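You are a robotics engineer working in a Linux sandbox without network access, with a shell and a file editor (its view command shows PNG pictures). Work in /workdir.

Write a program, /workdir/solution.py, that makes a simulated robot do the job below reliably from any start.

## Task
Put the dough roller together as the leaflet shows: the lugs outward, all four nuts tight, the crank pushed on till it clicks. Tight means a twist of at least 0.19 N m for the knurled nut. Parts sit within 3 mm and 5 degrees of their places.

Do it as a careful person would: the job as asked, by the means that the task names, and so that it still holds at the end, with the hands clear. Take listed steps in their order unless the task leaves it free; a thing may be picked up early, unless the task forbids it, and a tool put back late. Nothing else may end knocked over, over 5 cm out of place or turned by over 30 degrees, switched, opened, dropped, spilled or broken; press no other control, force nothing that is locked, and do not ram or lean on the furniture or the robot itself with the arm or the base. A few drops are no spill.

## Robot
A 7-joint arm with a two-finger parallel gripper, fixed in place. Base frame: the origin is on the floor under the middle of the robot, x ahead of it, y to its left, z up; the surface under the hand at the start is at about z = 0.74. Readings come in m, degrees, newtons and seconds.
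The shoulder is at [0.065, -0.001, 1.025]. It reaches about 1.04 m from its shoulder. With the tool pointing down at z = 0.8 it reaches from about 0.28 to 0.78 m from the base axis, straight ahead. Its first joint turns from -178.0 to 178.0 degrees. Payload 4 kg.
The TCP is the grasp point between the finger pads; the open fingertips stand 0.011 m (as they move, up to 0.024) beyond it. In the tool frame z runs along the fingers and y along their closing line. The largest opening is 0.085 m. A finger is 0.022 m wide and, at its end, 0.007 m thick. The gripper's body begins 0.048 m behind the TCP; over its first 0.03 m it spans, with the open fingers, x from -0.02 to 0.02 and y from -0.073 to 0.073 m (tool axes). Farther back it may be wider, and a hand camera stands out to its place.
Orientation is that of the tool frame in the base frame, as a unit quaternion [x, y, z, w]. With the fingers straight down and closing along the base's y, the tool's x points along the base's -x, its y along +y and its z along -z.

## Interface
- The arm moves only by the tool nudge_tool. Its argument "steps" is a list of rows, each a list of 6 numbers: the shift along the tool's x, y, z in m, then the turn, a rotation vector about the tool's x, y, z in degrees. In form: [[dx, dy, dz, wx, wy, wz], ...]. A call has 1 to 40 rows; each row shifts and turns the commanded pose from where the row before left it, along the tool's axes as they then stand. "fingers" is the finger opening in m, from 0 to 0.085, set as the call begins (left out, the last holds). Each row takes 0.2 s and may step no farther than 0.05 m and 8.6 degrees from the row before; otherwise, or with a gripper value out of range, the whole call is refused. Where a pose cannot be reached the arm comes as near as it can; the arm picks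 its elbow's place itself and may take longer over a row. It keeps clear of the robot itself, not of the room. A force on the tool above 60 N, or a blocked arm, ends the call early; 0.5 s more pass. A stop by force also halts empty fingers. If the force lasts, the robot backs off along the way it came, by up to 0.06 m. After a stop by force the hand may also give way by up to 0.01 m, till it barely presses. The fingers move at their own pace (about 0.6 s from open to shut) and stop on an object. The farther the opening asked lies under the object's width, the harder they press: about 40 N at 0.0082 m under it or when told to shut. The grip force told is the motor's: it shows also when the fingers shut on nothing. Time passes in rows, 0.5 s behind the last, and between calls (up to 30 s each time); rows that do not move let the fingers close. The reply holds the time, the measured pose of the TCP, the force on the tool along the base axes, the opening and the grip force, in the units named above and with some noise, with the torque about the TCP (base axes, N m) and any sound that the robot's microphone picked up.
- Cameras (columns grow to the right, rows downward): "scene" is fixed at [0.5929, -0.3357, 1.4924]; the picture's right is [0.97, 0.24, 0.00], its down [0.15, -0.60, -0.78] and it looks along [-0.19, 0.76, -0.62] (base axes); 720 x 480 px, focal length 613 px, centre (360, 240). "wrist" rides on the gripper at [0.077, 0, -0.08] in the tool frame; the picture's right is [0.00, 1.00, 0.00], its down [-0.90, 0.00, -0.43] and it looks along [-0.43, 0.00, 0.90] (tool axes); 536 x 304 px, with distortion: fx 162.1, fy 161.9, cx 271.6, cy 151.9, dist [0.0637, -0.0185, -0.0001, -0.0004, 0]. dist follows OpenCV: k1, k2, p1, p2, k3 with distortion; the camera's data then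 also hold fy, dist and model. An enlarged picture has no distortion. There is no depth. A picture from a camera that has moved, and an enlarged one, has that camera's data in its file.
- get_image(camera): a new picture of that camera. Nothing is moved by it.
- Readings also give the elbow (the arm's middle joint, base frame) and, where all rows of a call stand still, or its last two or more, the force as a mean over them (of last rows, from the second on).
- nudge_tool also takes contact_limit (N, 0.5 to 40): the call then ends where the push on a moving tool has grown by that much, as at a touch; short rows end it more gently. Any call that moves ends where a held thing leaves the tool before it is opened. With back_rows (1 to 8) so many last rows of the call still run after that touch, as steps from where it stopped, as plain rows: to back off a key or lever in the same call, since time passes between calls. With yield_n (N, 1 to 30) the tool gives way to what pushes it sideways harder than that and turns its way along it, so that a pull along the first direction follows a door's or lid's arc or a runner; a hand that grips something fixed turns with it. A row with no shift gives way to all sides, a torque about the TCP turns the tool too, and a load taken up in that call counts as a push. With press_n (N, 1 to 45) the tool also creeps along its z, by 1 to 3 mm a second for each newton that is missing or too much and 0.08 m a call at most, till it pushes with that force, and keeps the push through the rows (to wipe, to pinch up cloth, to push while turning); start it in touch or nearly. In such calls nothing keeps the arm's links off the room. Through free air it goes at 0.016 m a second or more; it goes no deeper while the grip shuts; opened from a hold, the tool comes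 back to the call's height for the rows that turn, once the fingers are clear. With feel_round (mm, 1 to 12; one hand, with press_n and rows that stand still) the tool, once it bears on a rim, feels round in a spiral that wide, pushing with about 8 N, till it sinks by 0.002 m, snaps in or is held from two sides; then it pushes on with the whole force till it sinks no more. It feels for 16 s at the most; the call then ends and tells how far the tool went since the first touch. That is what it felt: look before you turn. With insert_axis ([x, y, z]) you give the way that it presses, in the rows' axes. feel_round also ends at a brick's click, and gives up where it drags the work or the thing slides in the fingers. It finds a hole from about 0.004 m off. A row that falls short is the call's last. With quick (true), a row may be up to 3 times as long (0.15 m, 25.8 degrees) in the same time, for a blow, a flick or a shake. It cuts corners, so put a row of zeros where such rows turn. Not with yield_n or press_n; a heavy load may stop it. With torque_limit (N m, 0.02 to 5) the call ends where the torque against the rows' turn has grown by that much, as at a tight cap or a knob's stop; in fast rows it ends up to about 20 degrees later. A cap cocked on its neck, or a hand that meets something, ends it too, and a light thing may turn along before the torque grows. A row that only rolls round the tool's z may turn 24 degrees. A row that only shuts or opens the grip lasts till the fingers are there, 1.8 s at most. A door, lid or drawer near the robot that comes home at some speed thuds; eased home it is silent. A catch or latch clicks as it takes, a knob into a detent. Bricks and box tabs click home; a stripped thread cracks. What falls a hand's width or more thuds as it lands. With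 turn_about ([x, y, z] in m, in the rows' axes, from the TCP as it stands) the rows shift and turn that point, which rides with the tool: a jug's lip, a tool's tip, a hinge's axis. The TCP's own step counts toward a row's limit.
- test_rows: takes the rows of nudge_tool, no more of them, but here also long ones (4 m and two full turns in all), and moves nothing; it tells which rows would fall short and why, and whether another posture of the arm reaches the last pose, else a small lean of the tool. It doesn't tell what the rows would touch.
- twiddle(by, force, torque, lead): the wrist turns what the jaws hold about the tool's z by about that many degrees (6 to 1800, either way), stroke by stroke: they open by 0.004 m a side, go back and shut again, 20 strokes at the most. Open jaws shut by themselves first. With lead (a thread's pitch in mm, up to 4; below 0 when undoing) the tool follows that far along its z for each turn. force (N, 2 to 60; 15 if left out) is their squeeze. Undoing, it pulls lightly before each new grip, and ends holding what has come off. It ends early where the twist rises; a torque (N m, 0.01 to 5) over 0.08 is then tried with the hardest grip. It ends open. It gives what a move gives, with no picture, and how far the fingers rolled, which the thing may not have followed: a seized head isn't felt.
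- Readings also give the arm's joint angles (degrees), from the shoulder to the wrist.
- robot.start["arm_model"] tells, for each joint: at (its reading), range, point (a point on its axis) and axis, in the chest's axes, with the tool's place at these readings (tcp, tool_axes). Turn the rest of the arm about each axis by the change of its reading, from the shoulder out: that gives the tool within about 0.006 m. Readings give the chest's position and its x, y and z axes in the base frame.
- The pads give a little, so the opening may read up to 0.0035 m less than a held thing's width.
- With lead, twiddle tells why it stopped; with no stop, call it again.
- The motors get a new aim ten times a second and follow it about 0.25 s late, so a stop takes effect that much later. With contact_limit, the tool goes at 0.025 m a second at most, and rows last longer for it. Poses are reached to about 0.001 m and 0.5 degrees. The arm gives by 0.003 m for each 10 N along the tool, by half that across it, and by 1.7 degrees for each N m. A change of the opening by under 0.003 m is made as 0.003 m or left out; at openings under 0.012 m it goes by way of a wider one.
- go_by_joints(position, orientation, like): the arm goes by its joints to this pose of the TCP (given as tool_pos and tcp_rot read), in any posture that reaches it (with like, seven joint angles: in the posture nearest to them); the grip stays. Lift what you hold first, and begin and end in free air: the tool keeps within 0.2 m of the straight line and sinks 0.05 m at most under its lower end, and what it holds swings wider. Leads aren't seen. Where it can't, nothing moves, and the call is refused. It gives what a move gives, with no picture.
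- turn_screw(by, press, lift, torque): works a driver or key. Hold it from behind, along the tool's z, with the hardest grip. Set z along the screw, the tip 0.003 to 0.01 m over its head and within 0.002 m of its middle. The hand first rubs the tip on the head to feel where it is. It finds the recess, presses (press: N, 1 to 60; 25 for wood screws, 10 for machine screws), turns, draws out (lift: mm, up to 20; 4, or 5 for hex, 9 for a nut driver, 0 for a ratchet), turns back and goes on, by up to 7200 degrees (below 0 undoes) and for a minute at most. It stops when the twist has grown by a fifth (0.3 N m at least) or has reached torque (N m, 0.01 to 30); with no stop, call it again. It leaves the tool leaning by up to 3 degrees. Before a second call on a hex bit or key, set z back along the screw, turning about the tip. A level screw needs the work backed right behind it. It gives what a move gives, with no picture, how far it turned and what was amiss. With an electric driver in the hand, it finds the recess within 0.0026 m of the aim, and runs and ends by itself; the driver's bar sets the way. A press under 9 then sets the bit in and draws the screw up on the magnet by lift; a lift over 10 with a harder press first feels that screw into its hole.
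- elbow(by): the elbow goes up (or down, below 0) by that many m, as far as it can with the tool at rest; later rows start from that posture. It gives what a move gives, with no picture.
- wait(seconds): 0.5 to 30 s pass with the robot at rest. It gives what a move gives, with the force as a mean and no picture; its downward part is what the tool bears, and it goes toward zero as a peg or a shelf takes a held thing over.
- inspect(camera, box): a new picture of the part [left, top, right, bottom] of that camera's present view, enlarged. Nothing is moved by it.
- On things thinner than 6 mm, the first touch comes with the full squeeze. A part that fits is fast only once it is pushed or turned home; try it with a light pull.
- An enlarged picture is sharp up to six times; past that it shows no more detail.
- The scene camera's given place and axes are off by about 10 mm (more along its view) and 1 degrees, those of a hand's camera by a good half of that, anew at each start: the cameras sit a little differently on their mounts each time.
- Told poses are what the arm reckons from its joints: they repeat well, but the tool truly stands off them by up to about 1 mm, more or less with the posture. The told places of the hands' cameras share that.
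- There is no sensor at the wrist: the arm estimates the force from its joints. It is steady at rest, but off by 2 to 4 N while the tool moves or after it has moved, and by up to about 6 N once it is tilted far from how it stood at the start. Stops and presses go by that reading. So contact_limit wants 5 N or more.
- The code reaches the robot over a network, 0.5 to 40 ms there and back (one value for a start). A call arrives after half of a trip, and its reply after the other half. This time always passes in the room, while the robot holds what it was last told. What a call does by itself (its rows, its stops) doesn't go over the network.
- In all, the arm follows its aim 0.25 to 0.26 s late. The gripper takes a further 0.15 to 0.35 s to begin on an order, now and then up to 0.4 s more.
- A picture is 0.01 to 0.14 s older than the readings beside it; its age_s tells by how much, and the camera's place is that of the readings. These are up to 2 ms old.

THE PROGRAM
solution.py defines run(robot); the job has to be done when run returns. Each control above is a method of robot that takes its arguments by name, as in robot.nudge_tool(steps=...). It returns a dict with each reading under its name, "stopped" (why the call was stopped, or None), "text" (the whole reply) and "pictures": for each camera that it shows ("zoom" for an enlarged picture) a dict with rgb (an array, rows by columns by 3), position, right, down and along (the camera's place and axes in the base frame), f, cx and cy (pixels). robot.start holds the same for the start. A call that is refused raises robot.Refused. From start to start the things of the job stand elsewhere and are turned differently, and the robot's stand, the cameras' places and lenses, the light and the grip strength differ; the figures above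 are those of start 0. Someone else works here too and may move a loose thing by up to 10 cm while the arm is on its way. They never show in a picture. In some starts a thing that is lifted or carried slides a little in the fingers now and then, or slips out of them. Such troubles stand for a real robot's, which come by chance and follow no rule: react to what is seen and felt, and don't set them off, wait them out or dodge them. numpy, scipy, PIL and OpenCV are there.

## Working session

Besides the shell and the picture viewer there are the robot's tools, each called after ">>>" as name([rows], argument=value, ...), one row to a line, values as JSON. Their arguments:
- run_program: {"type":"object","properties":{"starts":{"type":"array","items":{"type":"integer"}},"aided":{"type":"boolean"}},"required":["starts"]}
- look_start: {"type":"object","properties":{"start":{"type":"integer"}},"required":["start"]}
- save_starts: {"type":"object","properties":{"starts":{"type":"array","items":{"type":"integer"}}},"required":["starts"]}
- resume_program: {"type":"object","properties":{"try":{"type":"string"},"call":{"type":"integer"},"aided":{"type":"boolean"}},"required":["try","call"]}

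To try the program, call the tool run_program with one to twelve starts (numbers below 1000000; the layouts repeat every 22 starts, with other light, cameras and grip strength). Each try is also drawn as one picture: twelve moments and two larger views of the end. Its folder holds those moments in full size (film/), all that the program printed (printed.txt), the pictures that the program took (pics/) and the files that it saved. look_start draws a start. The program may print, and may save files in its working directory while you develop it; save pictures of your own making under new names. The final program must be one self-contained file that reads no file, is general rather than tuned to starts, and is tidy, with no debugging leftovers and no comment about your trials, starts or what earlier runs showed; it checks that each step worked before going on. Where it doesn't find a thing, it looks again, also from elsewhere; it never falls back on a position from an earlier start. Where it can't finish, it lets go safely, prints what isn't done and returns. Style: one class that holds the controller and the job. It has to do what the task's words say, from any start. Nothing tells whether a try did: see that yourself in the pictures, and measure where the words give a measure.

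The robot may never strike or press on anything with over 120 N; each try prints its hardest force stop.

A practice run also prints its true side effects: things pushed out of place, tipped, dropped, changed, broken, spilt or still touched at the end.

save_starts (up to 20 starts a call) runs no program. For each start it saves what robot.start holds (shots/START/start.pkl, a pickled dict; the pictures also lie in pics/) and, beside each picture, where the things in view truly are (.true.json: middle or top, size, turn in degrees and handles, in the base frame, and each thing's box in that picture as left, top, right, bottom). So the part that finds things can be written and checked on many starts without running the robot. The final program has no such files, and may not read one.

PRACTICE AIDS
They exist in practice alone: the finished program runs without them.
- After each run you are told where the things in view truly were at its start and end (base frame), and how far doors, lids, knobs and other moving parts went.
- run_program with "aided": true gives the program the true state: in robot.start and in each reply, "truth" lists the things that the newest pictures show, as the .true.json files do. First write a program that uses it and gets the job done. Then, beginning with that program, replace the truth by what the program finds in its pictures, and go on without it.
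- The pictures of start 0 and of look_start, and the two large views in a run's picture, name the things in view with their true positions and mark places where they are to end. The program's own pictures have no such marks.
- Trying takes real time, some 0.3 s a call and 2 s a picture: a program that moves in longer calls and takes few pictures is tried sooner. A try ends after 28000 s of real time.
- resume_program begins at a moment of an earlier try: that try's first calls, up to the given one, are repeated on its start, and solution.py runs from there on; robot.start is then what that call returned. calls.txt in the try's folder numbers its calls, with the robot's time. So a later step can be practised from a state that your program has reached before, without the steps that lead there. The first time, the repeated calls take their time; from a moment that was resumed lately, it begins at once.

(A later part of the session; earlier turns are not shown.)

```bash
cd /workdir; sed -n 1,330p src/f_job.py
```

```text
# ---------------------------------------------------------------- the job

STEPS = ("bush", "driving roller", "spacer", "idle roller", "pressure block", "bridge", "nut", "crank")
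PATCHES = (("pale", 2.5e-3, 2.5e-2, tuple(ROLLERS)), ("pale", 2e-4, 4e-3, ("spacer",)),
           ("green", 2.5e-4, 4e-3, ("bridge", "crank")), ("brass", 2e-4, 3e-3, ("bush",)),
           ("red", 2e-4, 3e-3, ("pressure block",)), ("black", 1.3e-4, 1.6e-3, ("nut",)))
STATIONS = ((-0.3, -0.03), (0.28, -0.03), (0.12, 0.22), (0.0, -0.17), (-0.14, 0.17), (0.36, 0.2), (-0.42, -0.16),
            (0.36, -0.17))
CRUISE, AMPLE, SURE = 0.33, 6 * MM, 0.45


def thing(kind, pose):
    return Record(kind=kind, shape=shape_of(kind), pose=pose)


def place_for(pose, entry, cost=0.0, seat=None):
    """Where a part may be let go, the way in (backward from there), and the seat in which it then ends."""
    return Record(pose=pose, entry=entry, cost=cost, seat=seat)


class DoughRollerJob:
    """Controller and job. A step that goes wrong raises RuntimeError; the part is then tried anew."""

    def __init__(self, robot):
        self.robot = robot
        self.arm = measure_arm(robot.start)
        self.read(robot.start)
        self.lens = robot.start["pictures"]["wrist"]
        self.camera = inverse(self.tool) @ make_view(self.lens).told
        self.mount = np.eye(4)
        self.table, self.table_colour = 0.74, None
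        self.frame = self.held = None
        self.fixed, self.loose, self.ground, self.way = [], [], [], []
        self.tumbled = set()

    # ------------------------------------------------------------ moving

    def read(self, reply):
        self.reply = reply
        self.tool = shift(*reply["tool_pos"])
        self.tool[:3, :3] = Rotation.from_quat(reply["tcp_rot"]).as_matrix()
        if self.held_is_lost():
            self.tumbled.add(self.held.kind)
            kind, self.held = self.held.kind, None
            raise RuntimeError(f"the {kind} has left the fingers")
        return reply["stopped"]

    def held_is_lost(self):
        return getattr(self, "held", None) is not None and self.reply["opening"] / MM < self.held.width - 6

    def follow(self, poses, step=0.03, **options):
        """Moves the tool through these poses; tells why it stopped early, if it did."""
        path = [self.tool]
        for pose in poses:
            path += between(path[-1], pose, step)
        moves = [inverse(a) @ b for a, b in zip(path, path[1:])]
        rows = [[*map(float, move[:3, 3]), *map(float, np.degrees(rotation_vector(move)))] for move in moves]
        for first in range(0, len(rows), 40):
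            stop = self.read(self.robot.nudge_tool(steps=rows[first:first + 40], **options))
            if stop:
                return stop
        return None

    def move(self, poses, step=0.03, **options):
        """Moves through free air, and checks that the tool got there."""
        stop = self.follow(poses, step, **options)
        distance, angle = gap(self.tool, poses[-1])
        if stop or distance > 0.01 or angle > 4:
            raise RuntimeError(f"the hand did not get where it was to go ({stop})")

    def set_fingers(self, opening):
        self.read(self.robot.nudge_tool(steps=[[0.0] * 6], fingers=float(min(opening, 85) * MM)))

    def leave(self):
        """Goes up the rest of the way that the hand is on."""
        way, self.way = self.way, []
        if len(way) > 1:
            ahead = 1 + int(np.argmin([min(gap(pose, self.tool)[0] for pose in between(a, b, 0.003))
                                       for a, b in zip(way, way[1:])]))
            self.way = way
            if ahead == 1 and gap(self.tool, way[1])[0] > 0.004:
                self.move([way[1]], 0.01)
            if len(way) > 2:
                self.move(way[max(ahead, 2):])
            self.way = []

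    def fly(self, way):
        """Goes to the top of a way."""
        self.leave()
        top, joints = way[-1], posture(self.arm, way[-1])
        if np.abs(joints - self.reply["joint angles"]).max() < 5:
            return
        try:
            stop = self.read(self.robot.go_by_joints(
                position=top[:3, 3].tolist(), orientation=Rotation.from_matrix(top[:3, :3]).as_quat().tolist(),
                like=joints.tolist()))
        except self.robot.Refused:
            poses = [tool_at(self.arm, angles) for angles in np.linspace(self.reply["joint angles"], joints, 16)[1:-1]]
            floor = min(self.tool[2, 3], top[2, 3])
            stop = self.follow([shift(z=max(0, floor - pose[2, 3])) @ pose for pose in poses] + [top])
        if stop or gap(self.tool, top)[0] > 0.03:
            raise RuntimeError(f"the arm did not get across ({stop})")

    def descend(self, way, until=1):
        """Goes down a way, to its last stretch."""
        self.way = way
        if len(way) > until:
            self.move(way[until:][::-1])

    def settle(self, pose, back):
        """Comes to a pose again and again from a little way back, till the joints' friction is made up for."""
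        for _ in range(4):
            miss = self.tool[:3, 3] - pose[:3, 3]
            if np.linalg.norm(np.cross(miss, back)) < 0.2 * MM and gap(self.tool, pose)[1] < 0.3:
                break
            self.move([shift(*back * 0.006) @ pose, pose], 0.002)

    # ------------------------------------------------------------ planning

    def obstacles(self, but=None):
        return [(item.shape, item.pose) for item in self.fixed + self.loose if item is not but]

    def plan_way(self, tool, choices, opening, but=None, load=None, beside=None):
        """The roomiest way up from a tool pose that begins with one of these choices of legs.

        load rides on the tool and must be clear after the first leg; beside stays where it is.
        """
        hand, obstacles = hand_shape(round(opening)), self.obstacles(but)
        best = None
        for legs in choices:
            poses = way_up(self.arm, tool, legs, self.table + CRUISE)
            if poses is None or lowest(hand, tool) < self.table + MM:
                continue
            if beside and room_along(self.arm, poses[:3], [(hand, np.eye(4))], [beside], MM) < min(
                    0.4 * MM, clearance(hand, tool, [beside]) - 0.2 * MM):
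                continue
            room = room_along(self.arm, poses, [(hand, np.eye(4))], obstacles, AMPLE)
            if room < MM or (best and room <= best.room):
                continue
            if load and room_along(self.arm, poses[1:], [load], obstacles, 2 * MM) < MM:
                continue
            best = Record(poses=poses, room=room, cost=1.2 * ((AMPLE - room) / MM) ** 2)
            if room >= AMPLE:
                break
        return best

    def plan_call(self, part, grip, place, slack, entry=None):
        """The ways of the empty and of the loaded hand to a part that lies, or is to lie, at place."""
        tool = place @ grip.pose
        back = -tool[:3, 2]
        taken = part is self.held
        if not taken and clearance(hand_shape(round(grip.width + 2)), tool, [(part.shape, place)], MM) < 0.3 * MM:
            return None
        lifts = [[0.04 * UP], [0.012 * UP, 0.12 * back]] if entry is None else [[entry]]
        loaded = self.plan_way(tool, lifts, grip.width, part, load=(part.shape, inverse(grip.pose)))
        empty = loaded and self.plan_way(tool, [[0.055 * back], [0.055 * UP], [0.055 * back, 0.08 * back]],
                                         grip.width + slack, part, beside=(part.shape, place))
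        return empty and Record(place=place, tool=tool, loaded=loaded.poses, empty=empty.poses,
                                cost=max(loaded.cost, empty.cost) + strain(self.arm, tool))

    def plan_put(self, part, grip, goal, bound=np.inf):
        """The best way to bring a part in this grip to one of the goal's places."""
        best = None
        costs = [strain(self.arm, place.pose @ grip.pose) + place.cost for place in goal]
        for rank, k in enumerate(np.argsort(costs)):
            if costs[k] >= bound - 1 or rank > (5 if best else 12):
                break
            call = self.plan_call(part, grip, goal[k].pose, 6, goal[k].entry)
            if call and call.cost + goal[k].cost < bound:
                best, call.goal = call, goal[k]
                bound = best.cost = call.cost + goal[k].cost
        return best

    def plan_carry(self, part, goal, bound=np.inf):
        """The best grip for taking a lying part to the goal."""
        best = None
        final = goal[0].seat is not None
        grips = [grip for grip in grips_for(part.kind, part.pose, self.table) if grip.fits or not final]
        near = [grip.cost + 8 * grip.skew * final + strain(self.arm, part.pose @ grip.pose) for grip in grips]
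        far = [min(strain(self.arm, place.pose @ grip.pose) + place.cost for place in goal)
               if cost < np.inf else np.inf for grip, cost in zip(grips, near)]
        patience = 400
        for k in np.argsort(np.add(near, far)):
            patience -= 1
            if near[k] + far[k] >= bound or patience < 0:
                break
            pick = self.plan_call(part, grips[k], part.pose, 12)
            if pick:
                cost = near[k] + pick.cost - strain(self.arm, pick.tool)
                put = self.plan_put(part, grips[k], goal, bound - cost)
                if put:
                    best = Record(part=part, grip=grips[k], pick=pick, goal=goal, final=final, cost=cost + put.cost)
                    bound, patience = best.cost - 3, 30
        return best

    def seat_goal(self, kind, pose, entry):
        """The places in which a part counts as seated; if need be, a block slides the last bit by itself."""
        entry = self.frame.pose[:3, :3] @ np.array(entry) * MM
        seats = [self.frame.pose @ pose @ twin for twin in twins(kind)]
        return [place_for(shift(z=short) @ seat, entry - short * UP, 35 + short / MM if short else 0, seat)
                for seat in seats for short in ((0, 0.007, 0.014) if kind in ("bush", "spacer") else (0,))]

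    def free_spots(self, part):
        """Roomy places on the table, among those where things have been seen standing."""
        hull = ConvexHull(np.array(self.ground)).equations
        grid = np.array([(x, y, 0) for x in np.arange(-0.5, 0.5, 0.025) for y in np.arange(-0.3, 0.3, 0.025)])
        spots = carry(self.frame.pose, grid)
        spots = spots[(spots[:, :2] @ hull[:, :2].T + hull[:, 2]).max(1) < 0.01 - 0.5 * part.shape.radius]
        room = np.min([np.linalg.norm(spots[:, None, :2] - carry(pose, shape.probes[::3])[None, :, :2], axis=2).min(1)
                       - (0.04 if shape.high[2] > 0.1 else 0) for shape, pose in self.obstacles(part)], axis=0)
        room -= part.shape.radius
        costs = 60 * abs(np.linalg.norm(spots[:, :2] - self.arm.shoulder[:2], axis=1) - 0.5) + 400 * np.maximum(0, 0.05 - room)
        chosen = []
        for k in np.argsort(costs):
            if room[k] > 0 and all(np.linalg.norm(spots[k] - other) > 0.07 for other, _ in chosen):
                chosen.append((spots[k], costs[k]))
        return chosen[:5]

    def regrip_goals(self, part, seat):
        """Where to set a part down for a new grip: upright, so that it can go on to its seat; or turned halfway."""
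        upright, *others = rests(part.kind)
        stands = [(shift(*spot) @ turn("z", yaw), cost) for spot, cost in self.free_spots(part)
                  for yaw in range(0, 360, 20)]
        lying = shift(z=self.table) @ upright
        options = [grip for grip in grips_for(part.kind, lying, self.table) if grip.fits]
        hopes = [grip.cost + 8 * grip.skew + min(strain(self.arm, place.pose @ grip.pose) + place.cost for place in seat)
                 for grip in options]
        finals = []
        for k in np.argsort(hopes):
            if hopes[k] >= min([cost + 8 for _, cost in finals], default=np.inf) or len(finals) > 30:
                break
            put = self.plan_put(part, options[k], seat)
            if put:
                finals.append((options[k], options[k].cost + 8 * options[k].skew + put.cost))
        places, obstacles = [], self.obstacles(part)
        for stand, cost in stands:
            for total, k in sorted((strain(self.arm, stand @ upright @ grip.pose) + final, k)
                                   for k, (grip, final) in enumerate(finals))[:4]:
                grip = finals[k][0]
                if total < np.inf and clearance(hand_shape(round(grip.width + 12)), stand @ upright @ grip.pose,
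                                                obstacles) > AMPLE:
                    places.append(place_for(stand @ upright, 0.025 * UP, cost + total))
                    break
        halfway = [place_for(stand @ rest, 0.025 * UP, cost + 200) for stand, cost in stands for rest in others
                   if part.pose[2, 2] + 0.3 < rest[2, 2] < 0.5]
        return [goal for goal in (places, halfway) if goal]

    def choose(self, kind, seat):
        """The best part of a kind and its grip: straight to the seat if that goes well, else to a new grip."""
        parts = [part for part in self.loose if part.kind == kind]
        best = None
        for part in parts:
            best = self.plan_carry(part, seat, best.cost if best else np.inf) or best
        if best is None or best.cost > 40:
            for part in parts:
                for goal in self.regrip_goals(part, seat):
                    plan = self.plan_carry(part, goal, best.cost - 10 if best else np.inf)
                    if plan:
                        best = plan
                        break
        return best

    # ------------------------------------------------------------ looking

    def picture(self, points=None):
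        """A picture of the hand camera; given points, the part that shows them, enlarged."""
        if points is None:
            picture = self.robot.get_image(camera="wrist")["pictures"]["wrist"]
        else:
            seen = carry(inverse(self.tool @ self.camera @ self.mount), points)
            rays = np.clip(seen[:, :2] / np.maximum(seen[:, 2:], 0.02), -1.7, 1.7)
            square = (rays ** 2).sum(1, keepdims=True)
            k1, k2 = self.lens["dist"][:2]
            size = np.array(self.lens["rgb"].shape[1::-1], float)
            pixels = np.clip(rays * (1 + k1 * square + k2 * square ** 2) * self.lens["f"]
                             + (self.lens["cx"], self.lens["cy"]), 0, size)
            half = size / 2 * np.clip((np.ptp(pixels, axis=0) / size).max(), 1 / 5.9, 0.98)
            middle = np.clip((pixels.min(0) + pixels.max(0)) / 2, half, size - half)
            picture = self.robot.inspect(camera="wrist", box=np.r_[middle - half, middle + half].tolist())["pictures"]["zoom"]
        view = paint(make_view(picture), self.table_colour)
        view.pose, view.tool = view.told @ self.mount, view.told @ inverse(self.camera)
        view.hand = (hand_shape(round(self.held.width if self.held else self.reply["opening"] / MM), False), view.tool)
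        view.blockers = [view.hand] + self.obstacles()
        if points is None:
            self.table_colour = view.table
        return view

    def around(self, point, radius):
        return point + radius * np.vstack([np.eye(3), -np.eye(3)])

    def go_and_face(self, point, distance, slopes=(0, 15, 30, 45), bearing=180, spin=0):
        """Points the camera at a point. Bearing (where the camera stands) and spin (where the picture's
        top is) count from the direction away from the robot. Tells whether there was a way."""
        outward = heading(point - self.arm.shoulder)
        for slope in slopes:
            along = -(turn("z", outward + bearing) @ turn("y", slope))[:3, 2]
            right = unit(np.cross(along, turn("z", outward + spin)[:3, 0]))
            camera = shift(*point - distance * along)
            camera[:3, :3] = np.column_stack([right, np.cross(along, right), along])
            tool = camera @ inverse(self.camera)
            way = strain(self.arm, tool) < 30 and self.plan_way(tool, [[]], 85)
            if way and tool[2, 3] > self.table + 0.24:
                self.fly(way.poses)
                self.descend(way.poses, 0)
                return True
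        return False

    def spot_frame(self, view):
        """The frame's rough pose in a picture, or None."""
        best = (None, 0.3)
        for middle, area in blobs(view, "green", self.table + 0.06, whole=False)[:3]:
            if area > 3e-3:
                poses = [shift(*middle[:2], self.table) @ turn("z", yaw) for yaw in range(0, 360, 5)]
                best = max(best, locate(shape_of("frame"), view, poses, 0.13, 0.004), key=lambda fit: fit[1])
        return best[0]

    def find_frame(self):
        """Finds the frame and the leaflet: in the scene picture, else by looking round with the hand camera."""
        view = paint(make_view(self.robot.get_image(camera="scene")["pictures"]["scene"]))
        rough = self.spot_frame(view)
        for azimuth in (0, 45, -45, 90, -90):
            if rough is None and self.go_and_face(carry(turn("z", azimuth), (0.55, 0, self.table)), 0.48):
                view = self.picture()
                rough = self.spot_frame(view)
        if rough is None:
            raise RuntimeError("the frame was not found")
        view.blockers.append((shape_of("frame"), rough))
        poses = [rough @ shift(x, 0.21) @ turn("z", yaw) for x in (-0.3, 0, 0.3) for yaw in range(-24, 25, 3)]
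```

```bash
cd /workdir; sed -n 330,640p src/f_job.py; cat dev/hooks.py; cat dev/log.sh build.sh
```

```text
        poses = [rough @ shift(x, 0.21) @ turn("z", yaw) for x in (-0.3, 0, 0.3) for yaw in range(-24, 25, 3)]
        leaflet, mark = locate(shape_of("leaflet"), view, poses, 0.16, 0.005)
        self.calibrate(rough)
        if mark > 0.2:
            self.fixed.append(thing("leaflet", self.frame.pose @ inverse(rough) @ leaflet))

    def calibrate(self, rough):
        """Measures the frame's pose, and how the hand camera sits on its mount, from several sides."""
        shape = shape_of("frame")
        self.go_and_face(carry(rough, shape.middle), 0.36)
        pose = self.spot_frame(self.picture())
        if pose is None:
            raise RuntimeError("the hand camera did not find the frame")
        self.frame = thing("frame", pose)
        self.fixed.append(self.frame)
        views = []
        for distance, slopes, bearing, spin in ((0.36, (0, 15), 180, 0), (0.36, (35, 25, 15), 110, -30),
                                                (0.3, (5, 15, 25), 200, -100), (0.36, (35, 25, 15), 250, 30),
                                                (0.3, (5, 15, 25), 160, 100), (0.28, (10, 0), 0, 0)):
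            if self.go_and_face(carry(pose, shape.middle), distance, slopes, bearing, spin):
                views.append(self.picture(carry(pose, shape.middle + (shape.vertices - shape.middle) * 1.15)))
                views[-1].blockers = [views[-1].hand]

        def place(x, view):
            return pose @ twist(x[:6]), view.told @ twist(x[6:])

        spread = [0.01, 0.01, 0.002, 0.001, 0.001, 0.05] + [0.006] * 3 + [0.012] * 3
        x, share, _ = fit_edges(shape, views, place, spread, np.array([14, 10, 7, 5, 3, 2, 1, 1]) * MM)
        if share < 0.45:
            raise RuntimeError("the frame could not be measured")
        self.frame.pose, self.mount = pose @ twist(x[:6]), twist(x[6:])
        self.table = self.frame.pose[2, 3]
        self.ground = list(carry(self.frame.pose, shape.vertices)[:, :2])

    def identify(self, kinds, middle, radius):
        """Looks closely for a part of one of these kinds near a point."""
        size = max(shape_of(kind).radius for kind in kinds)
        view = self.picture(self.around(middle, radius + size))
        found = []
        for kind in kinds:
            shape, lying = shape_of(kind), rests(kind)
            if kind in ROLLERS:
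                lying = [shift(z=CRADLE_AXIS * MM)] + lying
            for k, rest in enumerate(lying):
                if k and kind not in self.tumbled:
                    break
                yaws = [0] if kind == "nut" and abs(rest[2, 2]) > 0.9 else np.arange(0, 360, 4 if size > 0.1 else 9)
                poses = [shift(*middle[:2], self.table) @ turn("z", yaw) @ rest for yaw in yaws]
                pose, mark = locate(shape, view, poses, radius, 0.0015 if size > 0.1 else 0.0008)
                if mark > SURE and (kind not in ROLLERS or kind == roller_kind(pose, view)):
                    found.append((evidence(shape, pose, view, mark), thing(kind, pose)))
        return max(found, key=lambda entry: entry[0])[1] if found else None

    def note_cradle(self, roller):
        """Finds the cradle under a roller."""
        shape = shape_of("cradle")
        view = self.picture(self.around(roller.pose[:3, 3], 0.17))
        poses = [shift(z=-CRADLE_AXIS * MM) @ roller.pose @ shift(0, side * CRADLE_LANE * MM) for side in (-1, 1)]
        pose, _ = max((fit_lying(shape, pose, [view], np.array([3, 2, 1]) * MM) for pose in poses), key=lambda fit: fit[1])
        self.fixed = [item for item in self.fixed if item.kind != "cradle"] + [thing("cradle", pose)]

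    def scan(self):
        """Brings the list of loose parts up to date with a wide picture; tells whether it changed."""
        view = self.picture()
        before = list(self.loose)
        self.loose = [part for part in before if not is_missing(part.shape, part.pose, view)]
        tried = []
        for colour, least, most, kinds in PATCHES:
            while True:
                view.blockers = [view.hand] + self.obstacles()
                spots = [middle for middle, area in blobs(view, colour, self.table + 0.015)
                         if least < area < most and np.linalg.norm(middle - self.frame.pose[:3, 3]) < 0.7
                         and np.linalg.norm(middle - view.pose[:3, 3]) < 0.62
                         and not any(key == kinds and np.linalg.norm(middle - spot) < 0.02 for key, spot in tried)]
                if not spots:
                    break
                tried.append((kinds, spots[0]))
                part = self.identify(kinds, spots[0], 0.06 if kinds[0] in ROLLERS or "crank" in kinds else 0.025)
                if part:
                    self.add(part)
        return [id(part) for part in before] != [id(part) for part in self.loose]

    def add(self, part):
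        middle = carry(part.pose, part.shape.middle)
        if any(item.kind == part.kind and gap(item.pose, part.pose)[0] < 0.003 for item in self.loose):
            return
        self.loose = [item for item in self.loose
                      if np.linalg.norm(carry(item.pose, item.shape.middle) - middle) > 0.025] + [part]
        self.ground.append(middle[:2])
        if part.kind in ROLLERS and part.pose[2, 3] > self.table + 0.03:
            self.note_cradle(part)

    def missing(self, kinds):
        """The kinds of which not all parts have been found."""
        known = [item.kind for item in self.fixed + self.loose]
        return [kind for kind in kinds if known.count(kind) < len(seats_for(kind))]

    def search(self, done, spins=(0,)):
        """Looks over the table from one station after another, till done() holds."""
        for spin, station in product(spins, STATIONS):
            if done():
                return
            if self.go_and_face(carry(self.frame.pose, (*station, 0)), 0.42, spin=spin):
                self.scan()

    def sight_lying(self, part):
        """Measures a lying part from close by; tells whether it is still there."""
        middle = carry(part.pose, part.shape.middle)
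        view = self.picture(carry(part.pose, part.shape.vertices) * 1.3 - 0.3 * middle)
        view.blockers = [view.hand] + self.obstacles(part)
        part.pose, mark = fit_lying(part.shape, part.pose, [view], np.array([4, 3, 2, 1, 0.6]) * MM)
        return mark > 0.3

    def sight_held(self, also=np.zeros((0, 3))):
        """Measures how the held part sits in the fingers; gives the picture."""
        part = self.held
        corners = carry(self.tool @ inverse(part.grip.pose), part.shape.vertices)
        view = self.picture(np.vstack([corners * 1.25 - 0.25 * corners.mean(0), also]))
        pivot = shift(z=(5 + finger_rise(part.width)) * MM)

        def place(x, view):
            return view.tool @ pivot @ twist(x) @ inverse(pivot) @ inverse(part.grip.pose), view.pose

        spread = [0.001, 0.0001, 0.001, 0.0005, 0.02, 0.0005]
        x, share, _ = fit_edges(part.shape, [view], place, spread, np.array([2, 1.5, 1, 0.5, 0.4]) * MM)
        part.grip.pose = inverse(place(x, view)[0]) @ view.tool
        view.blockers.append((part.shape, place(np.zeros(6), view)[0]))
        return view

    def sight_frame(self, view):
        """The frame's pose as this picture has it."""
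        def place(x, view):
            return self.frame.pose @ twist(x), view.pose

        view.blockers = [entry for entry in view.blockers if entry[0] is not self.frame.shape]
        x, _, _ = fit_edges(self.frame.shape, [view], place, [0.0007] * 3 + [0.001] * 3, np.array([2, 1, 0.6, 0.4]) * MM)
        return place(x, view)[0]

    # ------------------------------------------------------------ handling

    def pick(self, plan):
        """Takes up a part as planned; tells whether it was still there to be taken."""
        part, grip, way = plan.part, plan.grip, plan.pick.empty
        self.fly(way)
        if self.reply["opening"] < 0.08:
            self.set_fingers(85)
        if self.scan():
            return False
        self.set_fingers(grip.width + 12)
        self.descend(way)
        there = self.sight_lying(part)
        distance, angle = gap(part.pose, plan.pick.place)
        if not there:
            self.loose = [item for item in self.loose if item is not part]
        if not there or distance > 0.005 or angle > 5:
            return False
        change = part.pose @ inverse(plan.pick.place)
        tool = part.pose @ grip.pose
        self.move([change @ way[1]])
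        self.move([tool], 0.005, contact_limit=8)
        self.loose = [item for item in self.loose if item is not part]
        self.set_fingers(0)
        if abs(self.reply["opening"] / MM - grip.width + 1.5) > 3.5:
            self.set_fingers(grip.width + 12)
            raise RuntimeError(f"the fingers did not close on the {part.kind} as they should")
        miss = inverse(tool) @ self.tool
        sits = twist(np.r_[miss[:3, 3], rotation_vector(miss)] * (1, 0, 1, 0, 1, 0))
        part.grip, part.width = Record(pose=grip.pose @ sits, width=grip.width), grip.width
        self.held = part
        self.way = [self.tool, change @ plan.pick.loaded[1]] + plan.pick.loaded[2:]
        self.leave()
        return True

    def release(self, put):
        """Opens the fingers a little and draws them off the part."""
        part, self.held = self.held, None
        part.pose = self.tool @ inverse(part.grip.pose)
        self.set_fingers(part.width + 6)
        self.way = [self.tool, self.tool @ inverse(put.tool) @ put.empty[1]] + put.empty[2:]
        self.move([self.way[1]], 0.01)
        return part

    def set_down(self, goal):
        self.sight_held()
        put = self.plan_put(self.held, self.held.grip, goal)
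        if put is None:
            raise RuntimeError(f"there is no way to set the {self.held.kind} down")
        self.fly(put.loaded)
        self.descend(put.loaded)
        self.follow([shift(z=-0.004) @ put.tool], 0.003, contact_limit=6)
        part = self.release(put)
        part.pose = put.place
        self.loose.append(part)
        if put.place[2, 2] < 0.9:
            self.tumbled.add(part.kind)

    def take(self, kind, seat):
        """Ends with a part of this kind in the hand, in a grip that suits the seat."""
        for _ in range(12):
            if not any(part.kind == kind for part in self.loose):
                self.leave()
                self.set_fingers(85)
                self.scan()
                self.search(lambda: any(part.kind == kind for part in self.loose), (0, 80))
            plan = self.choose(kind, seat)
            if plan is None:
                raise LookupError(f"no {kind} was found that can be taken")
            if self.pick(plan):
                if plan.final:
                    return
                self.set_down(plan.goal)
        raise RuntimeError(f"the {kind} could not be taken")

    def line_up(self, seat):
        """Brings the held part before the mouth of its seat; gives the plan, with the tool's pose by sight."""
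        part = self.held
        self.sight_held()
        for _ in range(4):
            put = self.plan_put(part, part.grip, seat)
            if put is None:
                return None
            seat, entry = [put.goal], put.goal.entry
            if gap(self.tool, put.loaded[1])[0] > 0.02:
                self.fly(put.loaded)
                self.descend(put.loaded)
            else:
                self.way = put.loaded
                self.move([put.loaded[1]], 0.004)
            mouth = carry(put.place, part.shape.middle) + entry - 0.01 * unit(entry)
            view = self.sight_held(self.around(mouth, 0.035))
            tool = self.sight_frame(view) @ inverse(self.frame.pose) @ put.place @ part.grip.pose
            distance, angle = gap(tool, put.tool)
            if distance < 0.0025 and angle < 2:
                put.tool, put.loaded = tool, [tool, shift(*entry) @ tool] + put.loaded[2:]
                self.way = put.loaded
                self.settle(put.loaded[1], unit(entry))
                return put
        raise RuntimeError(f"the {part.kind} does not keep still in the fingers")

    def short_of(self, put):
        return (self.tool[:3, 3] - put.tool[:3, 3]) @ unit(put.goal.entry)

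    def slide_in(self, put, rest=0.0):
        """Lowers the part along its way in, till no more than rest is left; feels for the mouth if it bears on the rim."""
        back = unit(put.goal.entry)
        self.follow([shift(*back * (rest - 0.003)) @ put.tool], 0.004, contact_limit=6)
        if self.short_of(put) > rest + 0.0015:
            self.read(self.robot.nudge_tool(steps=[[0.0] * 6] * 3, press_n=8, feel_round=2,
                                            insert_axis=(-back @ self.tool[:3, :3]).tolist()))
            self.follow([shift(*back * (rest - 0.003 - self.short_of(put))) @ self.tool], 0.004, contact_limit=6)
        if self.short_of(put) > rest + 0.0015:
            raise RuntimeError(f"the {self.held.kind} did not go in")

    def screw_down(self, put):
        self.slide_in(put, 0.014)
        part, self.held = self.held, None
        for _ in range(8):
            self.read(self.robot.twiddle(by=1440, force=15, torque=0.3, lead=1.0))
            if "rise" in self.reply["text"] or "tight" in self.reply["text"]:
                break
        self.held = part

    def press_on(self, put):
        back = unit(put.goal.entry)
        self.slide_in(put, 0.01)
        for _ in range(14):
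            self.follow([shift(*-back * 0.001) @ self.tool], 0.001)
            if abs(np.dot(self.reply["wrist_force"], back)) > 48 or "click" in self.reply["text"]:
                break

    def fit(self, kind, pose, entry):
        """Puts one part into its seat."""
        seat = self.seat_goal(kind, pose, entry)
        for _ in range(6):
            try:
                if self.held is None:
                    self.take(kind, seat)
                put = self.line_up(seat)
                if put is None:
                    self.set_down(self.regrip_goals(self.held, seat)[0])
                    continue
                {"nut": self.screw_down, "crank": self.press_on}.get(kind, self.slide_in)(put)
                part = self.release(put)
                part.pose = put.goal.seat
                self.fixed.append(part)
                return
            except (RuntimeError, self.robot.Refused) as trouble:
                print(f"{kind}: {trouble}")
                self.leave()
        raise RuntimeError(f"a {kind} could not be fitted")

    def run(self):
        self.find_frame()
        self.search(lambda: not self.missing(STEPS))
        for kind in STEPS:
            for pose, entry in seats_for(kind):
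                self.fit(kind, pose, entry)
        self.leave()


def run(robot):
    DoughRollerJob(robot).run()


# ================================================================ development hooks (never in the final program)
import time as _time, pickle as _pickle
from PIL import Image as _Image
_KIND={'brass bush':'bush','spacer block':'spacer','pressure block':'pressure block','knurled nut':'nut','bearing bridge':'bridge','crank':'crank','driving roller':'driving roller','idle roller':'idle roller'}
_S=Record(n=0,pics=0,job=None,truth=[],depth=0)
def _p(*a): print(f'[{_S.n:3d}|{_S.pics:3d}]'+' '*_S.depth,*a,flush=True)
def _r(v,k=1): return np.round(np.asarray(v,float),k).tolist()
def _inframe(pose):
    r=inverse(_S.job.frame.pose)@pose
    return f'{_r(r[:3,3]*1000)} yaw {heading(r[:3,0]):.1f} tilt {angle_between(r[:3,2],UP):.1f}'
def _desc(tool):
    j=posture(_S.job.arm,tool); z=_S.job.frame.pose[:3,:3].T@-tool[:3,2]
    return f"lean {angle_between(tool[:3,2],-UP):.0f}>{heading(z):.0f} j4 {j[3]:.0f} j7 {j[6]:.0f}"
def _overlay(view,items,name):
    im=view.rgb.copy()
    for sh,pose in items:
        b=view.blockers; view.blockers=[e for e in b if e[0] is not sh]
        e=visible_edges(sh,pose,view,300); view.blockers=b
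        for p,o in zip(e.pixels,e.outline):
            cv2.circle(im,(int(round(p[0]*16)),int(round(p[1]*16))),12,(255,0,255) if o else (0,255,255),-1,cv2.LINE_AA,4)
    _Image.fromarray(im).save(f'o{_S.pics:03d}_{name}.jpg',quality=88)
class _Spy:
    def __init__(s,robot): s.r=robot; s.start=robot.start; s.Refused=robot.Refused
    def __getattr__(s,name):
        f=getattr(s.r,name)
        def call(**k):
            _S.n+=1
            try: r=f(**k)
            except Exception as e:
                _p('REFUSED',name,e); raise
            if r.get('pictures'): _S.pics+=1
            if r.get('truth'): _S.truth=r['truth']
            o={a:b for a,b in k.items() if a not in('steps','position','orientation','like','camera','box')}
            odd=[l for l in r['text'].split('\n') if l.split(':')[0] not in ('clock','tool_pos','tcp_rot','wrist_force','mean force','torque','opening','grip_force','joint angles','elbow','chest position','chest axes',"joints allow a turn about the tool's z of") and l.strip() and not l.startswith('truth')]
            if name in('nudge_tool','go_by_joints','twiddle','wait') and (VERBOSE or r['stopped'] or name=='twiddle' or 'sound' in r or 'press_n' in o):
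                _p('   .',name,len(k.get('steps',[])),{a:(_r(b,3)) for a,b in o.items()},'t',r['clock'],'F',r['wrist_force'],'T',r['torque'],'op',r['opening'],r['grip_force'],'j',_r(r['joint angles'],0),'|',' / '.join(odd)[:400])
            return r
        return call
def _wrap(name,after=None,before=None):
    f=getattr(DoughRollerJob,name)
    def g(self,*a,**k):
        _S.job=self
        if before: before(self,*a,**k)
        t=_time.process_time()
        r=f(self,*a,**k)
        _S.cpu=_time.process_time()-t
        if after: after(self,r,*a,**k)
        return r
    setattr(DoughRollerJob,name,g)
_fe=fit_edges
def fit_edges(*a,**k):
    r=_fe(*a,**k); _S.fit=r; _S.views=a[1]; return r
_fl=fit_lying
def fit_lying(*a,**k):
    r=_fl(*a,**k); _S.mark=r[1]; return r
_lo=locate
def locate(shape,view,*a,**k):
    r=_lo(shape,view,*a,**k); _S.__dict__.setdefault('marks',[]).append(round(r[1],2)); _S.view=view; return r
def _vs_truth(part):
    c=carry(part.pose,part.shape.middle)
    T=[t for t in _S.truth if _KIND.get(t['name'])==part.kind]
    if not T: return ''
    t=min(T,key=lambda t:np.linalg.norm(c-t['centre'])); return f"err {_r((c-t['centre'])*1000)} yaw {heading(part.pose[:3,0]):.1f} vs {t['yaw']} tilt {t['tilt']}"
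def _cal(self,r,rough):
    _p('calibrated',len(_S.views),'views share',round(_S.fit[1],2),'frame',_r(self.frame.pose[:3,3],4),round(heading(self.frame.pose[:3,0]),2),'x',_r(_S.fit[0]*1000))
    for i,v in enumerate(_S.views): _overlay(v,[(self.frame.shape,self.frame.pose)],f'cal{i}')
_wrap('calibrate',_cal)
def _id(self,r,kinds,middle,radius):
    _p('identify',kinds,_r(carry(inverse(self.frame.pose),middle)*1000,0),_S.marks,'->',r and (r.kind,_inframe(r.pose),_vs_truth(r)),f'{_S.cpu:.1f}s')
    if r and OVERLAYS>1: _overlay(_S.view,[(r.shape,r.pose)],'id')
_wrap('identify',_id,lambda *a:setattr(_S,'marks',[]))
_wrap('scan',lambda self,r:_p('scan changed',r,'missing',self.missing(STEPS),len(self.loose)))
_wrap('note_cradle',lambda self,r,x:_p('cradle',_inframe(self.fixed[-1].pose)))
def _ch(self,r,kind,seat):
    _p('choose',kind,r and f"{'seat' if r.final else 'STAGE'} w{r.grip.width:.0f} cost {r.cost:.0f} at {_inframe(r.part.pose)} {_desc(r.pick.tool)}",f'{_S.cpu:.1f}s')
_wrap('choose',_ch)
def _sl(self,r,part):
    _p('sight_lying',r,round(_S.mark,2),_inframe(part.pose),_vs_truth(part)); _overlay(_S.views[0],[(part.shape,part.pose)],'lying')
_wrap('sight_lying',_sl)
def _sh(self,r,*a):
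    pose=r.tool@inverse(self.held.grip.pose)
    _p('sight_held share',round(_S.fit[1],2),_S.fit[2],'x',_r(_S.fit[0][:3]*1000,2),_r(np.degrees(_S.fit[0][3:]),2),_inframe(pose),_vs_truth(Record(kind=self.held.kind,shape=self.held.shape,pose=pose)))
    if not a: _overlay(r,[(self.held.shape,pose)],'held')
_wrap('sight_held',_sh)
def _sf(self,r,view):
    _p('sight_frame share',round(_S.fit[1],2),_S.fit[2],'x',_r(_S.fit[0]*1000,2))
    _overlay(view,[(self.frame.shape,r),(self.held.shape,view.tool@inverse(self.held.grip.pose))],'frame')
_wrap('sight_frame',_sf)
_wrap('settle',lambda self,r,pose,back:_p('settled',_r(self.frame.pose[:3,:3].T@(self.tool[:3,3]-pose[:3,3])*1000,2),round(gap(self.tool,pose)[1],2),_desc(pose)))
_wrap('short_of',lambda self,r,put:_p('short',round(r*1000,2),'off',_r(self.frame.pose[:3,:3].T@(self.tool[:3,3]-put.tool[:3,3])*1000,2),'F',_r(self.frame.pose[:3,:3].T@self.reply['wrist_force'])))
_wrap('fit',lambda self,r,kind,*a:_p('== fitted',kind,'clock',self.reply['clock']))
_S.states={}
def _pic(self,view,points=None):
    _S.states[_S.pics]=dict(pose=view.pose,tool=view.tool,opening=round(self.held.width if self.held else self.reply['opening']/MM),table_colour=self.table_colour,table=self.table,
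        fixed=[(t.kind,t.pose) for t in self.fixed],loose=[(t.kind,t.pose) for t in self.loose],held=self.held and (self.held.kind,self.held.grip.pose,self.held.width))
_wrap('picture',_pic)
_wrap('identify',lambda self,r,*a:_S.states[_S.pics].update(call=('identify',a)))
_wrap('sight_lying',None,lambda self,part:setattr(_S,'pre',(part.kind,part.pose)))
_wrap('sight_lying',lambda self,r,part:_S.states[_S.pics].update(call=('lying',_S.pre)))
_wrap('move',lambda self,r,poses,*a,**k:VERBOSE and len(a) and a[0]==0.002 and _p('  miss',_r(self.frame.pose[:3,:3].T@(self.tool[:3,3]-poses[-1][:3,3])*1000,2),round(gap(self.tool,poses[-1])[1],2)))
_run=run
def run(robot):
    t=_time.time()
    try: _run(_Spy(robot))
    finally: _pickle.dump(_S.states,open('states.pkl','wb')); _p('END wall',round(_time.time()-t),'cpu',round(_time.process_time()))
#!/bin/bash
# log.sh RUN : the trace without routine lines
grep -v -E '    \. .*\| $|-> None|scan changed False' /workdir/runs/$1*/printed.txt | cut -c1-${2:-210}
#!/bin/bash
# ./build.sh            -> the final program;  ./build.sh dev [python statements] -> with tracing hooks
cd /workdir
cat src/*.py > solution.py
if [ "$1" = dev ]; then cat dev/hooks.py >> solution.py; printf 'VERBOSE=False\nOVERLAYS=1\n%s\n' "$2" >> solution.py; fi
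python3 -m py_compile solution.py && wc -l solution.py
```

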